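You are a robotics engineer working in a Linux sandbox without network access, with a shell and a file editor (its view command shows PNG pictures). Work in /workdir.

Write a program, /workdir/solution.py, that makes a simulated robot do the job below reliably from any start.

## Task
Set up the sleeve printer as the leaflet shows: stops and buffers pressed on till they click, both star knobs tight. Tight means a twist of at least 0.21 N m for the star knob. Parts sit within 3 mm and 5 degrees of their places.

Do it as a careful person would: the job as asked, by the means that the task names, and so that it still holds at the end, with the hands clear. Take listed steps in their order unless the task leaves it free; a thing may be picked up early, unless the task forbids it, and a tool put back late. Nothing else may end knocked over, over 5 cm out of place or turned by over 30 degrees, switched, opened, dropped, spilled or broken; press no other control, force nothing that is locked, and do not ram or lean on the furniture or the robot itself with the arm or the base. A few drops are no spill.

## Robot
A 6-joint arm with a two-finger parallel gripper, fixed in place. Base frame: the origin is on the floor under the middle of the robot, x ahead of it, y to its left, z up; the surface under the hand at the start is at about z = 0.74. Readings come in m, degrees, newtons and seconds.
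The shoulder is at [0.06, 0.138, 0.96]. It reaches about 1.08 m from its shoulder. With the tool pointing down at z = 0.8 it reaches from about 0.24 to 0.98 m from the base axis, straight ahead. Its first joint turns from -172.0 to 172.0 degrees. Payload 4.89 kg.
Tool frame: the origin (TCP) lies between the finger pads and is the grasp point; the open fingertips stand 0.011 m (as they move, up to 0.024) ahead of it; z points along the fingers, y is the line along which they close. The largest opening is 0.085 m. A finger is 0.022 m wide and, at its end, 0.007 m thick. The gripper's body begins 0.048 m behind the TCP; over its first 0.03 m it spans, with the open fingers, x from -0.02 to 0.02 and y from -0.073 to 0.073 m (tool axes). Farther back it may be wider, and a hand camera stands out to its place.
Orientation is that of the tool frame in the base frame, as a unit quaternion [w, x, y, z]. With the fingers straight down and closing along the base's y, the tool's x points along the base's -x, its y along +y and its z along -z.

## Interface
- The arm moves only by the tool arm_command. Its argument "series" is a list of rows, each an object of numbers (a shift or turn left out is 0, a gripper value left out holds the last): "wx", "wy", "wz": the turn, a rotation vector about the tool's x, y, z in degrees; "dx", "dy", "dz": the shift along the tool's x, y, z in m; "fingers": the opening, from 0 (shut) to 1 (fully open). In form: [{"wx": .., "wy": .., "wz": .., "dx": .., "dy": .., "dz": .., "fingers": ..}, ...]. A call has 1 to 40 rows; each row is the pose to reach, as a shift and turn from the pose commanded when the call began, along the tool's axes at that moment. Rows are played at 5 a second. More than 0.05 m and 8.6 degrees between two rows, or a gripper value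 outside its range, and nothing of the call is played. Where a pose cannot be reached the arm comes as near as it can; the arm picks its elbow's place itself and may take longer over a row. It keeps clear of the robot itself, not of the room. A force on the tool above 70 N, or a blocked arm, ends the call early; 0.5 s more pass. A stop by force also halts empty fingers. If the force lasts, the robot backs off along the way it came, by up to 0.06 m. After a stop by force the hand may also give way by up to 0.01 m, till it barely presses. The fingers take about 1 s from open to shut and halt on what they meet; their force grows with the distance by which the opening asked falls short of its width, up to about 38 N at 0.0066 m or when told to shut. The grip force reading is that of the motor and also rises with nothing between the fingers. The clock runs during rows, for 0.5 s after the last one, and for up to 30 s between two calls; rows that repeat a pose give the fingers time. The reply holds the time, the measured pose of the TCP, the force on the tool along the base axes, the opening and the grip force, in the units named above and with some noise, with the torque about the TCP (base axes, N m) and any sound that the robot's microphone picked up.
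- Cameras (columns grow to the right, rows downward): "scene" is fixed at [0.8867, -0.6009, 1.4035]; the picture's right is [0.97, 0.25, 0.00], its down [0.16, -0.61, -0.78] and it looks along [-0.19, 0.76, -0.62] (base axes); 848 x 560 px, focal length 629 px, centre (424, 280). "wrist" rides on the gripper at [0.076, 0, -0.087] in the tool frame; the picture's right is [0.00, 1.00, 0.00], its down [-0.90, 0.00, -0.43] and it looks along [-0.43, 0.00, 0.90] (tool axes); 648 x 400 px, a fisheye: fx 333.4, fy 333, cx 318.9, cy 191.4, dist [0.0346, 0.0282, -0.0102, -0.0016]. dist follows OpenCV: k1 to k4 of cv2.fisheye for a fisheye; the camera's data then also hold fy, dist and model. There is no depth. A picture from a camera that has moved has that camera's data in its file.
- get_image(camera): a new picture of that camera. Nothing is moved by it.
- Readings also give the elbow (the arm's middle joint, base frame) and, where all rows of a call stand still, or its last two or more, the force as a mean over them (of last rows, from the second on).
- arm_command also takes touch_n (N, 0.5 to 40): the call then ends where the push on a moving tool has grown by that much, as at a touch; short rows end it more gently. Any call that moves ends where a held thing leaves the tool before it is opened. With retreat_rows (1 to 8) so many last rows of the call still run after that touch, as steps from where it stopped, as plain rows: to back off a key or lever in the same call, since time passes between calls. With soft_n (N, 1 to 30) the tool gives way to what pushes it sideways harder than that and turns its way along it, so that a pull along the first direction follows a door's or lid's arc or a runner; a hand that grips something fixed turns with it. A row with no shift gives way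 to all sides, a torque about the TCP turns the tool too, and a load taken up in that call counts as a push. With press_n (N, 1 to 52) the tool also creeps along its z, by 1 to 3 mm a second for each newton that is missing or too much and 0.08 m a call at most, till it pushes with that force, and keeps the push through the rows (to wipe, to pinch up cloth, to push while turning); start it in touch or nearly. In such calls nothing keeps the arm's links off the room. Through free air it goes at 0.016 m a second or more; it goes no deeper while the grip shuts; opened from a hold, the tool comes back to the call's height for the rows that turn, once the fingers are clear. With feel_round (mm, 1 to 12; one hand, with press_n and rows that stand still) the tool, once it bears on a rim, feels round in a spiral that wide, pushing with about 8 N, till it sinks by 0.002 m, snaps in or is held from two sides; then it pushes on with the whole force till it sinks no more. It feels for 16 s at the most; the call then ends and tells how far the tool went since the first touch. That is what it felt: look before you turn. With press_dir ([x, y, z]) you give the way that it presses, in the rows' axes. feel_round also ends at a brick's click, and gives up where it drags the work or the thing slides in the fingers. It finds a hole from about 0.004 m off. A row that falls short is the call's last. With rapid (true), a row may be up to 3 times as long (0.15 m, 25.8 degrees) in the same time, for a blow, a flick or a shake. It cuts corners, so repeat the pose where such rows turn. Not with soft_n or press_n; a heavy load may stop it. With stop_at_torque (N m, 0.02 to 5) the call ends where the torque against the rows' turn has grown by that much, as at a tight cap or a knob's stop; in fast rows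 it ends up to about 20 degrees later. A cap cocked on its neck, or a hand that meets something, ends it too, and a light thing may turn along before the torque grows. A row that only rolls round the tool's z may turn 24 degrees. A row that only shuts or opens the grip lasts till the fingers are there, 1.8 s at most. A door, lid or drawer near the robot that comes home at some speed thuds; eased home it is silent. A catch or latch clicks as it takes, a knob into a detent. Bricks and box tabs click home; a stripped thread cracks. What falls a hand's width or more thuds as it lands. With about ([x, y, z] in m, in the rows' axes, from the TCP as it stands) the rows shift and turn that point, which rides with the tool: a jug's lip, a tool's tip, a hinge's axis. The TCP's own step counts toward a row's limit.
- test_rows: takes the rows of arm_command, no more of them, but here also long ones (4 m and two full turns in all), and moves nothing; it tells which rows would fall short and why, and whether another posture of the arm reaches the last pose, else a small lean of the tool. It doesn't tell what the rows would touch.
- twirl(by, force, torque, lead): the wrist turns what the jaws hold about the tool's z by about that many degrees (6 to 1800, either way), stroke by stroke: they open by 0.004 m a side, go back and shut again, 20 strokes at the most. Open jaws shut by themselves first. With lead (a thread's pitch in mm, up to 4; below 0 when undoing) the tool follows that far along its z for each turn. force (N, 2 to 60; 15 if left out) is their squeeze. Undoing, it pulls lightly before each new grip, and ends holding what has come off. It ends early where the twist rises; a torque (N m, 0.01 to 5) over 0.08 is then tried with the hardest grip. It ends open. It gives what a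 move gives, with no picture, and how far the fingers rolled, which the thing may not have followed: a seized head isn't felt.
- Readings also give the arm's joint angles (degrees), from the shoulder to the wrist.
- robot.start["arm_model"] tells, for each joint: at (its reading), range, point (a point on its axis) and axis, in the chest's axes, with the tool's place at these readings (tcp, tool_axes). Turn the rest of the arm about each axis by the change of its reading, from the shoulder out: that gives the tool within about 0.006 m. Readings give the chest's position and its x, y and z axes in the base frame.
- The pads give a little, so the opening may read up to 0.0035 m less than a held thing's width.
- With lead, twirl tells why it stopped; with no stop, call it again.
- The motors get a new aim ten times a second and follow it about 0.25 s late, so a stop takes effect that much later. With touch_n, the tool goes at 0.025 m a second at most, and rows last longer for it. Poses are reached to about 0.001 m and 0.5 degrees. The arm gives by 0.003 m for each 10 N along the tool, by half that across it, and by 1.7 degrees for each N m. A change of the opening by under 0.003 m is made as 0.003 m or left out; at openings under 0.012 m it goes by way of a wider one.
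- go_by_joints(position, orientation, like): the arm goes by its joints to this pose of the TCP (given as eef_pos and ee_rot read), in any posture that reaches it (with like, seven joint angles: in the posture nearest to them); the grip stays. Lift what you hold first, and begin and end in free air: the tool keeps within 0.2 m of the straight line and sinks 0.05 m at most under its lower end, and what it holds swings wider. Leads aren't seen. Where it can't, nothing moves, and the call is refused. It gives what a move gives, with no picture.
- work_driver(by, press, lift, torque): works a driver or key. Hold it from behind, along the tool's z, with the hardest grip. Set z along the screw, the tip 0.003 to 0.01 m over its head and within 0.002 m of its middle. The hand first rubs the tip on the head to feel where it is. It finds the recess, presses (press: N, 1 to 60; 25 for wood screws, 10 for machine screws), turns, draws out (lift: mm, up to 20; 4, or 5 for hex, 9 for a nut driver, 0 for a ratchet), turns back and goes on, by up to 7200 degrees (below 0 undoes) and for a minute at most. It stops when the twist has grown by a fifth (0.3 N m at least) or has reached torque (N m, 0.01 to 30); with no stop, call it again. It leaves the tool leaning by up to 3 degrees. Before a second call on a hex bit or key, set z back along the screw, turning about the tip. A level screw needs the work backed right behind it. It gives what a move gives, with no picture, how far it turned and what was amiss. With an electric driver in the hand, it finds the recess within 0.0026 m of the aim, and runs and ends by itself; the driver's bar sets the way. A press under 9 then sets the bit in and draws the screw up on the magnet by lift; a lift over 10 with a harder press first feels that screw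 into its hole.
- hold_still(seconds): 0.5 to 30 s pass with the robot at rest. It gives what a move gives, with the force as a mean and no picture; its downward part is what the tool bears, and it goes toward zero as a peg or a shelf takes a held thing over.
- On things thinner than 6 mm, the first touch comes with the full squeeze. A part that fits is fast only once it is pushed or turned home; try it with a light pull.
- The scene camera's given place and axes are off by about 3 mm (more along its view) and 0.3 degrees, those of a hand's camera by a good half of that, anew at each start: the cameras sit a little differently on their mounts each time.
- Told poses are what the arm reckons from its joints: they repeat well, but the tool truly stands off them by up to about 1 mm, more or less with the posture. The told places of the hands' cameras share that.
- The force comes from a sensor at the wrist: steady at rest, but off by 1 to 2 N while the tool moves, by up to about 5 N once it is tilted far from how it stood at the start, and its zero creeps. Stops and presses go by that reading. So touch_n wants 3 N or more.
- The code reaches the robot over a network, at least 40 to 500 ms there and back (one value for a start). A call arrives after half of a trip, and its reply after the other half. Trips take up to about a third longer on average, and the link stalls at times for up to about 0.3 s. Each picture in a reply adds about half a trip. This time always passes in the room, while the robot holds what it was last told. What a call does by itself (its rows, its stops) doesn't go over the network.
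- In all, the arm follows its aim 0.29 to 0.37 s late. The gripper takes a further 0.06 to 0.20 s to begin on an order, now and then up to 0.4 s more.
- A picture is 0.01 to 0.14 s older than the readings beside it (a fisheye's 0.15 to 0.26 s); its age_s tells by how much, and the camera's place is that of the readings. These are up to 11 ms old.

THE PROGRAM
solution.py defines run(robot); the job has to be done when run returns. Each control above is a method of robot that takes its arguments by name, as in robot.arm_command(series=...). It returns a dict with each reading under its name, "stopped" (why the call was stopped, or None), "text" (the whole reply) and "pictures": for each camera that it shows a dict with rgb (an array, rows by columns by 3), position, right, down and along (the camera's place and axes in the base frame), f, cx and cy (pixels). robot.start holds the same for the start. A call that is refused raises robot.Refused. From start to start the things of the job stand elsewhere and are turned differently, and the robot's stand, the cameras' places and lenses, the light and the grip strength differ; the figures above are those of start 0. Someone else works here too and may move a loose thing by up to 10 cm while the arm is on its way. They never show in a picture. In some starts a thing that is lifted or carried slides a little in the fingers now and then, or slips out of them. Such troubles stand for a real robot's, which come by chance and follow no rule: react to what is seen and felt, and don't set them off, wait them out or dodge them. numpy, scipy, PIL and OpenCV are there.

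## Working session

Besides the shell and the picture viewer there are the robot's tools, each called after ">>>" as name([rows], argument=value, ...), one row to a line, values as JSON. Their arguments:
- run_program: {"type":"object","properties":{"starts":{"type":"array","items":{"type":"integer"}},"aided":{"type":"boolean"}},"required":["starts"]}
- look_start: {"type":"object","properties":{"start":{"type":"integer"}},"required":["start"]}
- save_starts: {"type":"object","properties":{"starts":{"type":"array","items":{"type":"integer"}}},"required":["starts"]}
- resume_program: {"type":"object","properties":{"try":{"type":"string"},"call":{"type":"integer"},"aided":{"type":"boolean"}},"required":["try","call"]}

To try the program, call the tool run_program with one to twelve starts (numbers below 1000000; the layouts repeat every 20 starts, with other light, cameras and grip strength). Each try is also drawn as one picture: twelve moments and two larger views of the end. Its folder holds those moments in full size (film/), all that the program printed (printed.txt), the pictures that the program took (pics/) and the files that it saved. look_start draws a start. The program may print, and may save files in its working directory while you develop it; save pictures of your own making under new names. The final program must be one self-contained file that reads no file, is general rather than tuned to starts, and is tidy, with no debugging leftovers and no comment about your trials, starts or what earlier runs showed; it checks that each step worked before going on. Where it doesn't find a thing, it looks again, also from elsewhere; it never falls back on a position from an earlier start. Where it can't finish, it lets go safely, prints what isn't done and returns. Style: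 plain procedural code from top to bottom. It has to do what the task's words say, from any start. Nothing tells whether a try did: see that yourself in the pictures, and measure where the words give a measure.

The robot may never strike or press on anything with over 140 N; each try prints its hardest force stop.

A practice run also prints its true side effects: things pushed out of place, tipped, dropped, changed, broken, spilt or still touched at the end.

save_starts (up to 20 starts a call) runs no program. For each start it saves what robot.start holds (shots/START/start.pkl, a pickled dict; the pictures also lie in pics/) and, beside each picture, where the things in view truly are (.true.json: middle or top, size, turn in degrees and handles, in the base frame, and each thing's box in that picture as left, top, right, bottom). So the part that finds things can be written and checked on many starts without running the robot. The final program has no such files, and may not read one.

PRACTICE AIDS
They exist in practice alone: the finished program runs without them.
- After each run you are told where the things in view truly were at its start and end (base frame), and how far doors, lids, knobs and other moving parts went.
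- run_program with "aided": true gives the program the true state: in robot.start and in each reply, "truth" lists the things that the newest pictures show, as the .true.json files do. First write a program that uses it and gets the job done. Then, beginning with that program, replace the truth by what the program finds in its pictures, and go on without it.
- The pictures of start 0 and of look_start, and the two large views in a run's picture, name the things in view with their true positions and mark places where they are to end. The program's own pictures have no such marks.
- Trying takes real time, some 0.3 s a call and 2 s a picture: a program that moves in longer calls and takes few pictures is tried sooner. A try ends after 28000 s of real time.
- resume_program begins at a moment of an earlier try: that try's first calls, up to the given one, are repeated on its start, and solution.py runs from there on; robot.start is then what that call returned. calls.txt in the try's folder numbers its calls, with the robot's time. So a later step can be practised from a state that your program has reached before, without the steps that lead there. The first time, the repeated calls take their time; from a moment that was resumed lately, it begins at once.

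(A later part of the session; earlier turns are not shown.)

```bash
cd /workdir; ls; cat build.sh; wc -l src/*
```

```text
__pycache__
build.sh
dev
pics
runs
shots
solution.py
src
start0
v
#!/bin/sh
# build.sh [extra files]: src/*.py plus the extras -> solution.py
cd /workdir; cat src/*.py "$@" > solution.py; python3 -m py_compile solution.py && wc -l solution.py
   78 src/10_geometry.py
  232 src/20_shapes.py
  142 src/30_vision.py
  164 src/40_search.py
  144 src/50_motion.py
   69 src/55_room.py
  184 src/60_looking.py
  180 src/70_grips.py
  205 src/80_handling.py
   73 src/90_job.py
 1471 total
```

```bash
cd /workdir; cat src/10_geometry.py src/20_shapes.py
```

```text
"""Sets up the sleeve printer in the order of its leaflet.

Lengths are in mm and angles in degrees. A pose is a 4 x 4 matrix. A thing is a dict with
its kind and its pose; its own frame has the origin in the middle of its underside.
"""
import functools
import itertools

import cv2
import numpy as np
from numpy.linalg import inv, norm
from scipy.optimize import least_squares
from scipy.spatial.transform import Rotation

UP = np.array([0.0, 0.0, 1.0])

state = {}


class Unfinished(Exception):
    """The job cannot be carried on."""


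# ---------------------------------------------------------------- geometry

def unit(vectors):
    return vectors / (np.sqrt(np.einsum("...i,...i", vectors, vectors))[..., None] + 1e-12)


def pose(place=(0, 0, 0), turn=(0, 0, 0)):
    """The pose with this place and rotation vector; rows of them give a stack of poses."""
    place, turn = np.broadcast_arrays(np.asarray(place, float), np.asarray(turn, float))
    frame = np.zeros(place.shape[:-1] + (4, 4))
    frame[..., :3, :3] = Rotation.from_rotvec(np.array(turn), degrees=True).as_matrix()
    frame[..., :3, 3] = place
    frame[..., 3, 3] = 1
    return frame


def frame_of(place, x_axis, z_axis):
    frame = pose(place)
    z_axis = unit(np.asarray(z_axis, float))
    y_axis = unit(np.cross(z_axis, x_axis))
    frame[:3, :3] = np.column_stack([np.cross(y_axis, z_axis), y_axis, z_axis])
    return frame


def turn_of(frame):
    return Rotation.from_matrix(frame[:3, :3]).as_rotvec(degrees=True)


def heading(angle):
    return np.array([np.cos(np.radians(angle)), np.sin(np.radians(angle)), 0.0])


def angle_between(a, b):
    return np.degrees(np.arctan2(norm(np.cross(a, b)), np.dot(a, b)))


def tilt_of(frame):
    return angle_between(frame[:3, 2], UP)


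def turned(frame, vectors):
    return np.asarray(vectors) @ np.swapaxes(frame[..., :3, :3], -1, -2)


def placed(frame, points):
    shift = frame[:3, 3] if frame.ndim == 2 else frame[:, None, :3, 3]
    return turned(frame, points) + shift


def moved(frame, shift=(0, 0, 0), turn=(0, 0, 0), about=None):
    """The pose turned about a point and then shifted, both along the base's axes."""
    about = frame[:3, 3] if about is None else about
    return pose(about + np.asarray(shift), turn) @ pose(-about) @ frame


# ---------------------------------------------------------------- shapes

# The least and the greatest tone of each colour: log(red / green), log(blue / green) and
# log(green), all against the grey of the table.
COLOURS = {
    None: [(9, 9, 9), (9, 9, 9)],
    "mint": [(-0.15, -0.1, -0.6), (-0.05, 0.1, 1)],
    "blue": [(-0.9, 0.3, -3), (-0.14, 1.3, 1)],
    "black": [(-0.1, 0, -4), (0.08, 0.3, -0.5)],
    "hole": [(-0.3, -1, -4), (0.6, 0.4, -0.4)],
    "cream": [(-0.02, -0.08, 0.25), (0.07, 0.08, 1)],
    "lit cream": [(-0.02, -0.08, 0.42), (0.07, 0.08, 1.2)],
    "steel": [(-0.04, -0.1, -0.3), (0.05, 0.2, 1)],
    "white": [(-0.07, 0.07, 0.4), (0.04, 0.25, 1)],
    "paper": [(-0.05, -0.05, 0.25), (0.08, 0.2, 1)],
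    "orange": [(0.28, -1, -0.7), (0.5, -0.35, 0.5)],
    "mesh": [(0.14, -3, -1), (0.8, -0.8, 0.7)],
    "pine": [(0.17, -0.8, -0.6), (0.4, -0.33, 0.6)],
    "ply": [(0.1, -0.34, -0.6), (0.2, -0.13, 0.5)],
    "brown": [(0.1, -0.35, -2), (0.3, 0, -0.4)],
}
TONES = np.array(list(COLOURS.values()), np.float32)


def rectangle(length, width, x=0.0, y=0.0):
    return np.array([[-1, -1], [1, -1], [1, 1], [-1, 1]]) * [length / 2, width / 2] + [x, y]


def circle(radius, x=0.0, y=0.0, lobes=0.0, corners=24):
    angle = np.arange(corners) * 2 * np.pi / corners
    radii = radius + lobes * np.cos(6 * angle)
    return np.column_stack([x + radii * np.cos(angle), y + radii * np.sin(angle)])


def edge(start, end, left_face, right_face, sharp, colour, spacing):
    """Rows of: point, direction, the normals of both faces, sharpness and colour."""
    start, end = np.array(start, float), np.array(end, float)
    count = max(1, round(norm(end - start) / spacing))
    return [np.r_[start + (end - start) * (i + 0.5) / count, unit(end - start),
                  left_face, right_face, sharp, list(COLOURS).index(colour)] for i in range(count)]


def prism(outline, bottom, top, spacing, colour=None):
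    """The edges of an upright body; an outline that runs clockwise makes an opening."""
    rows = []
    for before, a, b in zip(np.roll(outline, 1, 0), outline, np.roll(outline, -1, 0)):
        side, last = (unit(np.cross(np.r_[d, 0], UP)) for d in (b - a, a - before))
        rows += edge([*a, top], [*b, top], UP, side, True, colour, spacing)
        rows += edge([*b, bottom], [*a, bottom], -UP, side, True, colour, spacing)
        rows += edge([*a, bottom], [*a, top], last, side, side @ last < 0.1, colour, spacing)
    return rows


def mark(outline, height, colour=None, spacing=9.0, facing=1):
    """The edges of a hole or a patch in a face that looks up, or down if facing is -1."""
    outline = outline[::facing]
    return [row for a, b in zip(outline, np.roll(outline, -1, 0))
            for row in edge([*a, height], [*b, height], facing * UP, 0 * UP, False, colour, spacing)]


def block(length, width, bottom, top, x=0.0, y=0.0, radius=0.0):
    """A solid for clearances: its pose, its half sizes and the radius of its upright corners."""
    return pose([x, y, (bottom + top) / 2]), np.array([length, width, top - bottom]) / 2, radius


def rod(radius, bottom, top, x=0.0, y=0.0):
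    return block(2 * radius, 2 * radius, bottom, top, x, y, radius)


def shape(size, cue, edges, solids=None, rests=(0,), alike=180, cues_at=((0, 0),)):
    """A kind of thing. The cue is the colour, width and height of the patch that gives it away,
    rests are the tilts at which it may lie, and it is the same after a turn by alike."""
    return {"size": np.array(size, float), "cue": cue, "edges": np.array(edges), "rests": rests,
            "solids": solids or [block(*size[:2], 0, size[2])], "alike": alike, "cues_at": cues_at}


def plug(height, colour, rim_colour):
    edges = prism(circle(9), 0, height, 4, rim_colour)
    return shape((18, 18, height), (colour, 18, 11), edges, [rod(9, 0, height)], (0, 90, 45), 15)


def slot_walls(x, y, bottom):
    return [block(99.7, 11.7, bottom, bottom + 22.5, x, y + 9.65 * side) for side in (-1, 1)]


TABLE = 740.0
SHOULDER = np.array([60.0, 0.0, 960.0])
DECK = 27.4
FURNITURE = ("base", "leaflet", "board")
PLUGS = ("stop", "buffer")
NUMBERS = {"leaflet": 1, "base": 1, "screen": 1, "bed": 1, "pack": 1, "squeegee": 1, "board": 1,
           "stop": 3, "buffer": 2, "knob": 2, "plate": 2}
STOP_PINS = [(-141.5, 38), (-70, -0.5), (70, -0.5)]
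BUFFER_PINS = [(-125, -24.5), (125, -24.5)]
BED_PINS = [(-123, 38), (123, 38)]
STUDS = [(-90, 100.5), (90, 100.5)]
CRADLE = (-52, -94)
SLOT = (120, -94)
RACK = (-55, 120)
PIN_TOP = DECK + 10
HINGE_TOP = DECK + 19.6
STUD_TOP = DECK + 65.5
HOLDER_TOP = DECK + 22.5

DISCS = np.array([row for pins, colour in ((STOP_PINS, "blue"), (BUFFER_PINS, "hole"))
                  for pin in pins for row in mark(circle(8.4, *pin), DECK, colour)])

SHAPES = {
    "base": shape(
        (350, 280, DECK), ("blue", 14, DECK),
        prism(rectangle(350, 280), 0, DECK - 0.6, 16, "pine") + list(DISCS)
        + prism(rectangle(99.7, 31, *SLOT), DECK, HOLDER_TOP, 10, "brown")
        + mark(rectangle(91.5, 7.6, *SLOT), HOLDER_TOP),
        [block(350, 280, 0, DECK), *slot_walls(*SLOT, DECK),
         block(226, 46, DECK, HINGE_TOP, 0, 108), block(266, 18, DECK, DECK + 24, 0, 129)]
        + [block(4, 55, DECK, DECK + 7.4, CRADLE[0] + 114.5 * side, CRADLE[1]) for side in (-1, 1)]
        + [block(78, 4, DECK, DECK + 7.4, CRADLE[0] + 75 * end, CRADLE[1] + 25.5 * side)
           for end in (-1, 1) for side in (-1, 1)]
        + [rod(4, HINGE_TOP, STUD_TOP, *stud) for stud in STUDS]
        + [rod(2.5, DECK, PIN_TOP, *pin) for pin in STOP_PINS + BUFFER_PINS + BED_PINS],
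        alike=360, cues_at=STOP_PINS),
    "board": shape(
        (245, 310, 6), ("ply", 245, 6),
        prism(rectangle(245, 310), 0, 6, 12, "ply")
        + prism(rectangle(99.7, 31, *RACK), 6, 28.5, 8, "brown"),
        [block(245, 310, 0, 6), *slot_walls(*RACK, 6)], alike=360),
    "leaflet": shape(
        (420, 306, 2), ("paper", 250, 135), mark(rectangle(420, 306), 2, "paper", 12),
        [block(420, 306, -60, 2)], (60,), 360),
    "bed": shape(
        (262, 56, 18), ("mint", 120, 18),
        prism(rectangle(262, 56), 0, 18, 8, "mint")
        + [row for x in (-123, 123) for row in mark(circle(3.4, x, corners=16), 18, "hole")]),
    "stop": plug(19, "blue", "blue"),
    "buffer": plug(20, "black", "hole"),
    "screen": shape(
        (300, 150, 22), ("mesh", 120, 2),
        prism(rectangle(300, 150), 0, 22, 12, "pine") + prism(rectangle(250, 100)[::-1], 1, 22, 12)
        + mark(rectangle(250, 100), 22, "mesh", 14)
        + [row for x in (-90, 90) for row in mark(circle(4.65, x, 62.5), 22, "hole")],
        [block(300, 150, 0, 1)] + [block(300, 25, 0, 22, 0, y) for y in (-62.5, 62.5)]
        + [block(25, 150, 0, 22, x) for x in (-137.5, 137.5)], alike=360),
    "plate": shape(
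        (44, 24, 9), ("hole", 9.5, 9),
        prism(rectangle(44, 24), 0, 9, 4, "steel") + mark(circle(4.75), 9, "hole")),
    "knob": shape(
        (34, 30.6, 24), ("lit cream", 30, 20),
        prism(circle(15.2, lobes=1.8, corners=36), 10, 24, 7, "cream")
        + prism(circle(9), 0, 10, 5, "cream") + mark(circle(4, corners=12), 0, facing=-1),
        [rod(9, 0, 10), rod(15.2, 10, 24)], (0, 90, 65, 180), 60),
    "pack": shape(
        (222, 44, 20), ("white", 120, 20),
        prism(rectangle(222, 44), 0, 20, 8, "white") + mark(rectangle(30, 44), 20, "pine")),
    "squeegee": shape(
        (90, 17, 78), ("orange", 40, 55), prism(rectangle(88.5, 15.8), 22.5, 77.3, 6, "orange"),
        [block(90, 17, 22, 78), block(90, 6, 0, 22)], (0, 90, 65)),
}


def is_large(kind):
    return SHAPES[kind]["size"][0] > 200


def finger_reach(opening):
    """How far the fingertips stand ahead of the TCP; they swing forward as they shut."""
    return np.sqrt(57.5 ** 2 - (opening / 2 - 5.7) ** 2) - 33


def hand_solids(opening):
    tip, gap = finger_reach(opening), opening / 2
    solids = [rod(42, -260, -62), block(38, 32, -120, -82, 81), block(25, 36, -125, -80, -52.5)]
    for side in (-1, 1):
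        solids += [block(width, depth, tip - root, tip - end, 0, side * (gap + depth / 2))
                   for width, depth, root, end in
                   [(22, 7.5, 38, 0), (16, 13.5, 45, 5.5), (30, 22, 60, 38), (36, 31, 62, 44)]]
        solids.append(block(39, 60 + gap / 6, -90, tip - 60, 0, side * (35 + gap / 12)))
    return solids


def solids_of(things):
    return [(thing["pose"] @ frame, half, radius) for thing in things
            for frame, half, radius in SHAPES[thing["kind"]]["solids"]]


def distance_to(solids, points, limit=30.0):
    """The distance of each point from the nearest solid: below 0 inside, at most the limit."""
    flat = points.reshape(-1, 3)
    nearest = np.full(len(flat), limit)
    low, high = flat.min(axis=0) - limit, flat.max(axis=0) + limit
    for frame, half, radius in solids:
        extent = np.abs(frame[:3, :3]) @ half
        if np.all(frame[:3, 3] + extent > low) and np.all(frame[:3, 3] - extent < high):
            x, y, z = np.abs(frame[:3, :3].T @ (flat - frame[:3, 3]).T) - half[:, None]
            near = np.flatnonzero((x < limit) & (y < limit) & (z < limit))
            x, y = x[near] + radius, y[near] + radius
            side = np.hypot(np.maximum(x, 0), np.maximum(y, 0)) + np.minimum(np.maximum(x, y), 0) - radius
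            nearest[near] = np.minimum(nearest[near], np.maximum(side, z[near]))
    return nearest.reshape(points.shape[:-1])


def surface_of(solids, spacing):
    """Points spread over the solids' faces and edges."""
    points = []
    for frame, half, radius in solids:
        grid = np.array(list(itertools.product(
            *(np.linspace(-h, h, int(np.ceil(2 * h / spacing)) + 1) for h in half))))
        grid = grid[np.any(np.abs(grid) > half - 1e-6, axis=1)]
        core = np.clip(grid[:, :2], radius - half[:2], half[:2] - radius)
        beyond = grid[:, :2] - core
        grid[:, :2] = core + unit(beyond) * np.abs(beyond).max(axis=1, keepdims=True)
        points.append(placed(frame, grid))
    return np.concatenate(points)


def ground_under(points, things):
    """The height of the table, or of the highest flat-lying solid, under each point."""
    heights = np.full(points.shape[:-1], state["table"])
    for frame, half, _ in solids_of(things):
        if tilt_of(frame) < 8 and min(half[:2]) > 10:
            over = np.all(np.abs((points[..., :2] - frame[:2, 3]) @ frame[:2, :2]) < half[:2], axis=-1)
            heights[over] = np.maximum(heights[over], frame[2, 3] + half[2])
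    return heights


def middle_of(thing):
    return placed(thing["pose"], UP * SHAPES[thing["kind"]]["size"][2] / 2)


def others_than(thing):
    return [other for other in state["things"] if other is not thing]
```

```bash
cd /workdir; cat src/30_vision.py src/40_search.py
```

```text
# ---------------------------------------------------------------- pictures

PINHOLE = (1 / 3, 2 / 15, 17 / 315, 62 / 2835)  # a plain lens, written as a fisheye's series


def camera_of(picture):
    """The pose of the camera that took the picture: right, down and along."""
    return picture["fixed at"] if "fixed at" in picture else picture["tool"] @ state["mount"]


def pixels(picture, points):
    lens = picture["lens"]
    x, y, z = np.moveaxis(placed(inv(camera_of(picture)), points).astype(np.float32), -1, 0)
    radius = np.sqrt(x * x + y * y) + 1e-6
    angle = np.minimum(np.arctan2(radius, z), 1.4)
    bend = np.zeros_like(angle)
    for k in lens.get("dist", PINHOLE)[::-1]:
        bend = (bend + float(k)) * angle * angle
    scale = angle * (1 + bend) / radius
    return np.stack([x * scale * lens["f"] + lens["cx"], y * scale * lens.get("fy", lens["f"]) + lens["cy"]], -1)


def in_frame(picture, spots, margin=4):
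    height, width = picture["smooth"].shape[:2]
    column, row = spots[..., 0], spots[..., 1]
    return (column > margin) & (column < width - margin) & (row > margin) & (row < height - margin)


def sampled(image, spots):
    return cv2.remap(image, spots.astype(np.float32), None, cv2.INTER_LINEAR, borderMode=cv2.BORDER_REPLICATE)


def tones_of(picture):
    red, green, blue = np.moveaxis(np.log(picture["smooth"] / picture.get("grey", state["grey"]) + 0.04), -1, 0)
    return np.dstack([red - green, blue - green, green]).astype(np.float32)


def grey_in(pictures):
    """The colour of the table, which most of the pictures show."""
    colours = np.concatenate([picture["smooth"][::4, ::4].reshape(-1, 3) for picture in pictures])
    least, most = colours.min(axis=1), colours.max(axis=1)
    return np.median(colours[(least > 0.7 * most) & (most > 80) & (most < 190)], axis=0)


def likeness(tones, limits):
    """From 0 to 1: how well the tones lie within the limits of a colour."""
    inside = np.minimum(tones - limits[..., 0, :], limits[..., 1, :] - tones) / np.float32([0.04, 0.06, 0.2])
    return np.clip(1 + np.minimum(np.minimum(inside[..., 0], inside[..., 1]), inside[..., 2]), 0, 1)


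def open_view(picture, things=()):
    """A mask of the pixels in which neither the fingers nor these things are seen."""
    mask = np.ones(picture["smooth"].shape[:2], np.float32)
    fingers = [(picture["tool"] @ frame, *rest) for frame, *rest in hand_solids(picture["opening"])[3:]]
    for solid in fingers + solids_of(things):
        corners = pixels(picture, surface_of([solid], 100))
        cv2.fillConvexPoly(mask, cv2.convexHull(corners.round().astype(np.int32)), 0)
    return cv2.erode(mask, np.ones((7, 7)), borderValue=0)


def hidden(picture, points, things):
    """Which points the hand or one of the things hides in the picture."""
    solids = solids_of(things) + [(picture["tool"] @ frame, half + 0.8, radius)
                                  for frame, half, radius in hand_solids(picture["opening"])[3:]]
    toward = camera_of(picture)[:3, 3] - points
    length = norm(toward, axis=-1, keepdims=True)
    steps = np.concatenate([np.minimum(np.geomspace(3, 200, 45), length - 30),
                            np.maximum(length - np.arange(40, 130, 3.0), 3)], axis=-1)
    rays = points[:, None] + unit(toward)[:, None] * steps[..., None]
    return (distance_to(solids, rays, limit=0.0) < -0.4).any(axis=1)


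def outline_in(picture, edges, frames):
    """For edges at these poses: the points, a step of one pixel outward, which of them show
    in the picture, and which belong to an outline, with the colour on the inner side only."""
    points = placed(frames, edges[:, :3])
    sight = points - camera_of(picture)[:3, 3]
    length = np.sqrt(np.einsum("...i,...i", sight, sight))
    left, right = (np.einsum("...i,...i", turned(frames, edges[:, i:i + 3]), sight) < -0.02 * length
                   for i in (6, 9))
    step = unit(np.cross(sight, turned(frames, edges[:, 3:6])))
    step *= (np.where(left, length, -length) / picture["lens"]["f"])[..., None]
    shown = (left ^ right) | (left & right & (edges[:, 12] > 0))
    return points, step, shown & in_frame(picture, pixels(picture, points)), left ^ right


def find_edges(picture, edges, frame, things, reach):
    """Looks for each edge point within so many pixels. Gives the points found, the normals of
    the planes through the camera that they lie in, and how many points were in sight."""
    points, step, shown, _ = outline_in(picture, edges, frame)
    if shown.any():
        shown[shown] = ~hidden(picture, points[shown], things)
    if not shown.any():
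        return np.zeros((0, 3)), np.zeros((0, 3)), 0
    edges, points, step = edges[shown], points[shown], step[shown]
    offsets = np.arange(-reach - 0.75, reach + 0.76, 0.25)
    profile = sampled(picture["smooth"], pixels(picture, points[:, None] + step[:, None] * offsets[:, None]))
    slope = norm(profile[:, 4:] - profile[:, :-4], axis=-1)
    offsets = offsets[2:-2]
    peaks = (slope[:, 1:-1] >= slope[:, :-2]) & (slope[:, 1:-1] > slope[:, 2:])
    best = (peaks * slope[:, 1:-1] * (1 - 0.5 * (offsets[1:-1] / reach) ** 2)).argmax(axis=1) + 1
    rows = np.arange(len(best))
    before, peak, after = (slope[rows, best + i] for i in (-1, 0, 1))
    found = peaks[rows, best - 1] & (peak > 3.5)
    shift = offsets[best] + 0.125 * (before - after) / np.minimum(before - 2 * peak + after, -1e-6)
    camera = camera_of(picture)
    sight = points + step * shift[:, None] - camera[:3, 3]
    normals = unit(np.cross(sight, turned(frame, edges[:, 3:6]))) @ camera[:3, :3]
    return edges[found, :3], normals[found], len(edges)


def misfit(picture, points, normals, frame):
    """How many pixels the thing's points at this pose lie off the edges that were found."""
    seen = placed(inv(camera_of(picture)) @ frame, points)
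    return (unit(seen) * normals).sum(-1) * picture["lens"]["f"]


def fit(thing, pictures, freedom, reaches=(3, 2, 1.5), edges=None, axes=np.eye(3), others=None):
    """Fits a thing to the edges in the pictures. Freedom tells how far it may well be off: three
    shifts and three turns along the axes. Gives it with the share of its edges that fit."""
    edges = SHAPES[thing["kind"]]["edges"] if edges is None else edges
    others = others_than(thing) if others is None else others
    middle = middle_of(thing)

    def varied(change):
        return moved(thing["pose"], *((change * freedom).reshape(2, 3) @ axes.T), middle)

    def errors(change):
        frame = varied(change)
        return np.concatenate([misfit(picture, points, normals, frame)
                               for picture, (points, normals, _) in zip(pictures, found)] + [change * 0.3])

    change = np.zeros(6)
    for reach in reaches:
        now = {**thing, "pose": varied(change)}
        found = [find_edges(picture, edges, now["pose"], others + [now], reach) for picture in pictures]
        change = least_squares(errors, change, loss="cauchy", f_scale=reach / 3, xtol=1e-3, ftol=1e-3).x
    count = sum(count for _, _, count in found)
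    share = (np.abs(errors(change)[:-6]) < 0.8).sum() / max(count, 12)
    return {**thing, "pose": varied(change), "share": share, "count": count}


# ---------------------------------------------------------------- finding things

# Large parts are easily taken to lie shifted along their edges, or turned by these angles.
LOOK_ALIKES = {"bed": (0,), "pack": (0,), "screen": (0, 180), "board": (0, 90, 180, 270)}


def pits(brightness):
    """From 0 to 1: how much darker each place is than all of a small ring around it."""
    ring = cv2.circle(np.zeros((9, 9), np.uint8), (4, 4), 4, 1)
    return np.clip(2.5 * (cv2.erode(brightness, ring) - brightness), 0, 1)


def cue_spots(kind, pictures):
    """Places on the table, the likeliest first, at which the pictures agree on a kind's cue."""
    colour, width, height = SHAPES[kind]["cue"]
    spacing = float(np.clip(width / 5, 2.5, 8))
    grid = np.moveaxis(np.mgrid[-150:1250:spacing, -600:1000:spacing, :1][..., 0], 0, -1)
    below = [thing for thing in state["things"] if thing["kind"] in ("base", "board", "bed", "screen")]
    grid[..., 2] = ground_under(grid, [] if kind in FURNITURE else below) + height
    votes, views = np.zeros((2, *grid.shape[:2]), np.float32)
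    for picture in pictures:
        spots = pixels(picture, grid)
        sharp = norm(grid - camera_of(picture)[:3, 3], axis=-1) < (650 if kind != "leaflet" else 1800)
        weight = sampled(open_view(picture), spots) * sharp
        tones = sampled(tones_of(picture), spots)
        votes += weight * (pits(tones[..., 2]) if colour == "hole" else likeness(tones, np.float32(COLOURS[colour])))
        views += weight
    agreed = votes / (views + 0.5) * (norm((grid - SHOULDER)[..., :2], axis=-1) > 250)
    near, wide = (cv2.GaussianBlur(agreed, (0, 0), width / spacing * share) for share in (0.3, 0.9))
    strength = near - wide
    size = 2 * int(width / spacing / 2) + 1
    peaks = (strength == cv2.dilate(strength, np.ones((size, size)))) & (strength > 0.07)
    spots = grid[peaks][np.argsort(-strength[peaks])]
    taken = [thing for thing in state["things"] if kind not in FURNITURE or thing["kind"] in FURNITURE]
    return [spot for spot in spots if distance_to(solids_of(taken), spot[None])[0] > 1]


def best_views(pictures, spot, count):
    """The nearest pictures in which nothing tall hides the spot."""
    tall = [thing for thing in state["things"] if thing["kind"] in ("leaflet", "squeegee")]
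    clear = [picture for picture in pictures if in_frame(picture, pixels(picture, spot[None]), 12)[0]
             and not hidden(picture, spot[None], tall)[0]]
    return sorted(clear, key=lambda picture: norm(camera_of(picture)[:3, 3] - spot))[:count]


def prepared(pictures, covers=()):
    return [(picture, tones_of(picture), open_view(picture, covers)) for picture in pictures]


def evidence(edges, frames, views, reach):
    """For each pose: how many of the edges show a contrast, and the right colour, within so
    many pixels, less those that don't; how much of its outline has the colour; and out of how much."""
    limits = TONES[edges[:, 13].astype(int)]
    score, coloured, outlined = np.zeros((3, len(frames)))
    for picture, tones, mask in views:
        points, step, shown, outline = outline_in(picture, edges, frames)
        inner, outer = (pixels(picture, points + step * reach * side) for side in (-1, 1))
        weight = shown * sampled(mask, inner)
        inner, outer = sampled(tones, inner), sampled(tones, outer)
        contrast = np.minimum(np.abs(inner - outer) @ np.float32([3, 3, 3.5]), 1)
        outline = outline & (edges[:, 13] > 0)
        inner, outer = likeness(inner, limits) * outline, likeness(outer, limits) * outline
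        score += (weight * (contrast - 0.55 + 0.8 * (inner - outer))).sum(axis=1)
        coloured += (weight * inner).sum(axis=1)
        outlined += (weight * outline).sum(axis=1)
    return np.array([score, coloured, outlined])


def home_in(kind, frames, views, spread, tips=True):
    """The pose that best suits the views: the best of the guesses are varied, ever less widely."""
    model, chance = SHAPES[kind], state["chance"]
    length, _, height = model["size"]
    sway = kind not in FURNITURE
    frames, count = frames @ pose(UP * height / 2), max(len(frames), 250)
    for size in np.geomspace(spread, 0.4, int(np.log(spread / 0.4) / np.log(1.6)) + 2):
        frames = frames[np.arange(count) % len(frames)]
        noise = chance.normal(size=(count, 6)) * size * (np.arange(count) >= 20)[:, None]
        lift = min(1, 3 / size)
        tip = lift * (size < 8) * sway * tips
        frames[:, :3, :3] = pose(turn=noise[:, 3:] * [tip, tip, 1] * 115 / length)[:, :3, :3] @ frames[:, :3, :3]
        frames[:, :3, 3] += noise[:, :3] * [1, 1, lift * (sway or 0.2)]
        edges = model["edges"][chance.permutation(len(model["edges"]))[:90 if size > 1.5 else 160]]
        score = evidence(edges, frames @ pose(-UP * height / 2), views, max(1.3, size))[0]
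        frames, count = frames[np.argsort(-score)[:20]], 250
    return frames[0] @ pose(-UP * height / 2)


def judged(thing, views):
    """The thing fitted to the views, with the evidence for it from its edges that are in sight."""
    freedom = (3, 3, 1, 0, 0, 2) if thing["kind"] in FURNITURE else (3, 3, 3, 6, 6, 6)
    thing = fit(thing, [view[0] for view in views], freedom)
    edges, found = SHAPES[thing["kind"]]["edges"], np.zeros(3)
    for view in views:
        in_sight = ~hidden(view[0], placed(thing["pose"], edges[:, :3]), state["things"])
        if in_sight.any():
            found += evidence(edges[in_sight], thing["pose"][None], [view], 1.8)[:, 0]
    return {**thing, "score": found[0], "colour": found[1] / max(found[2], 1)}


def gap_below(thing):
    """How far the thing is from the table or the nearest other thing; below 0 if it cuts in."""
    points = placed(thing["pose"], surface_of(SHAPES[thing["kind"]]["solids"], 6))
    return min(distance_to(solids_of(others_than(thing)), points).min(), points[:, 2].min() - state["table"])


def identify(kind, spot, pictures):
    """The thing of this kind that would best explain a cue at the spot, or None."""
    model, chance = SHAPES[kind], state["chance"]
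    length, _, height = model["size"]
    covers = [thing for thing in state["things"] if kind == "board"]
    views = prepared(best_views(pictures, spot, 6 if kind in FURNITURE else 4), covers)
    if len(views) < (1 if kind == "leaflet" else 2):
        return None
    count, spread = 1500 if length > 100 else 300, model["cue"][1] / 5
    guesses = []
    for rest in model["rests"]:
        cues = np.array(model["cues_at"])[chance.integers(len(model["cues_at"]), size=count)]
        cues = np.column_stack([cues, np.full(count, height / 2 if rest else model["cue"][2])])
        yaw, spin = UP * chance.uniform(0, 360, (2, count, 1))
        spin = spin if model["alike"] < 180 else (spin > 270) * 90 * (rest == 90)
        frames = pose(spot, yaw) @ pose(turn=(rest, 0, 0)) @ pose(turn=spin) @ pose(-cues)
        if rest and kind not in FURNITURE:
            lowest = placed(frames, surface_of(model["solids"], 8))[..., 2].min(axis=1)
            frames[:, 2, 3] += ground_under(spot[None], state["things"])[0] - lowest
        guesses.append(judged({"kind": kind, "pose": home_in(kind, frames, views, spread, rest != 90)}, views))
    best = max(guesses, key=lambda guess: guess["score"])
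    for turn in LOOK_ALIKES.get(kind, ()):
        shifts = chance.uniform(-1, 1, (800, 3)) * ((40, 40, 0) if kind == "board" else (110, 0, 0))
        frame = home_in(kind, best["pose"] @ pose(shifts, UP * turn), views, 2.5)
        guesses.append(judged({"kind": kind, "pose": frame}, views))
    return max(guesses, key=lambda guess: guess["score"])


def support(thing):
    return thing["share"] + thing["score"] / max(thing["count"], 30)


def credible(thing, least=1.25):
    """Whether the pictures bear a thing out, and it neither floats nor cuts into another."""
    if is_large(thing["kind"]):
        least = min(least, 1.1)
    if support(thing) < least or thing["colour"] < least / 5:
        return False
    return thing["kind"] in FURNITURE or -6 < gap_below(thing) < 12


def things_of(kind):
    return [thing for thing in state["things"] if thing["kind"] == kind]


def missing(kind):
    return len(things_of(kind)) < NUMBERS[kind]


def find(kind, pictures):
    """Adds things of a kind to the list until it is full. Gives those passed over, the likeliest first."""
    doubtful = []
    for spot in cue_spots(kind, pictures)[:20] if missing(kind) else []:
        thing = identify(kind, spot, pictures) if missing(kind) else None
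        if thing and distance_to(solids_of(things_of(kind)), middle_of(thing)[None])[0] > 0:
            (state["things"] if credible(thing) else doubtful).append(thing)
    return sorted(doubtful, key=lambda thing: (gap_below(thing) < -8, -support(thing)))
```

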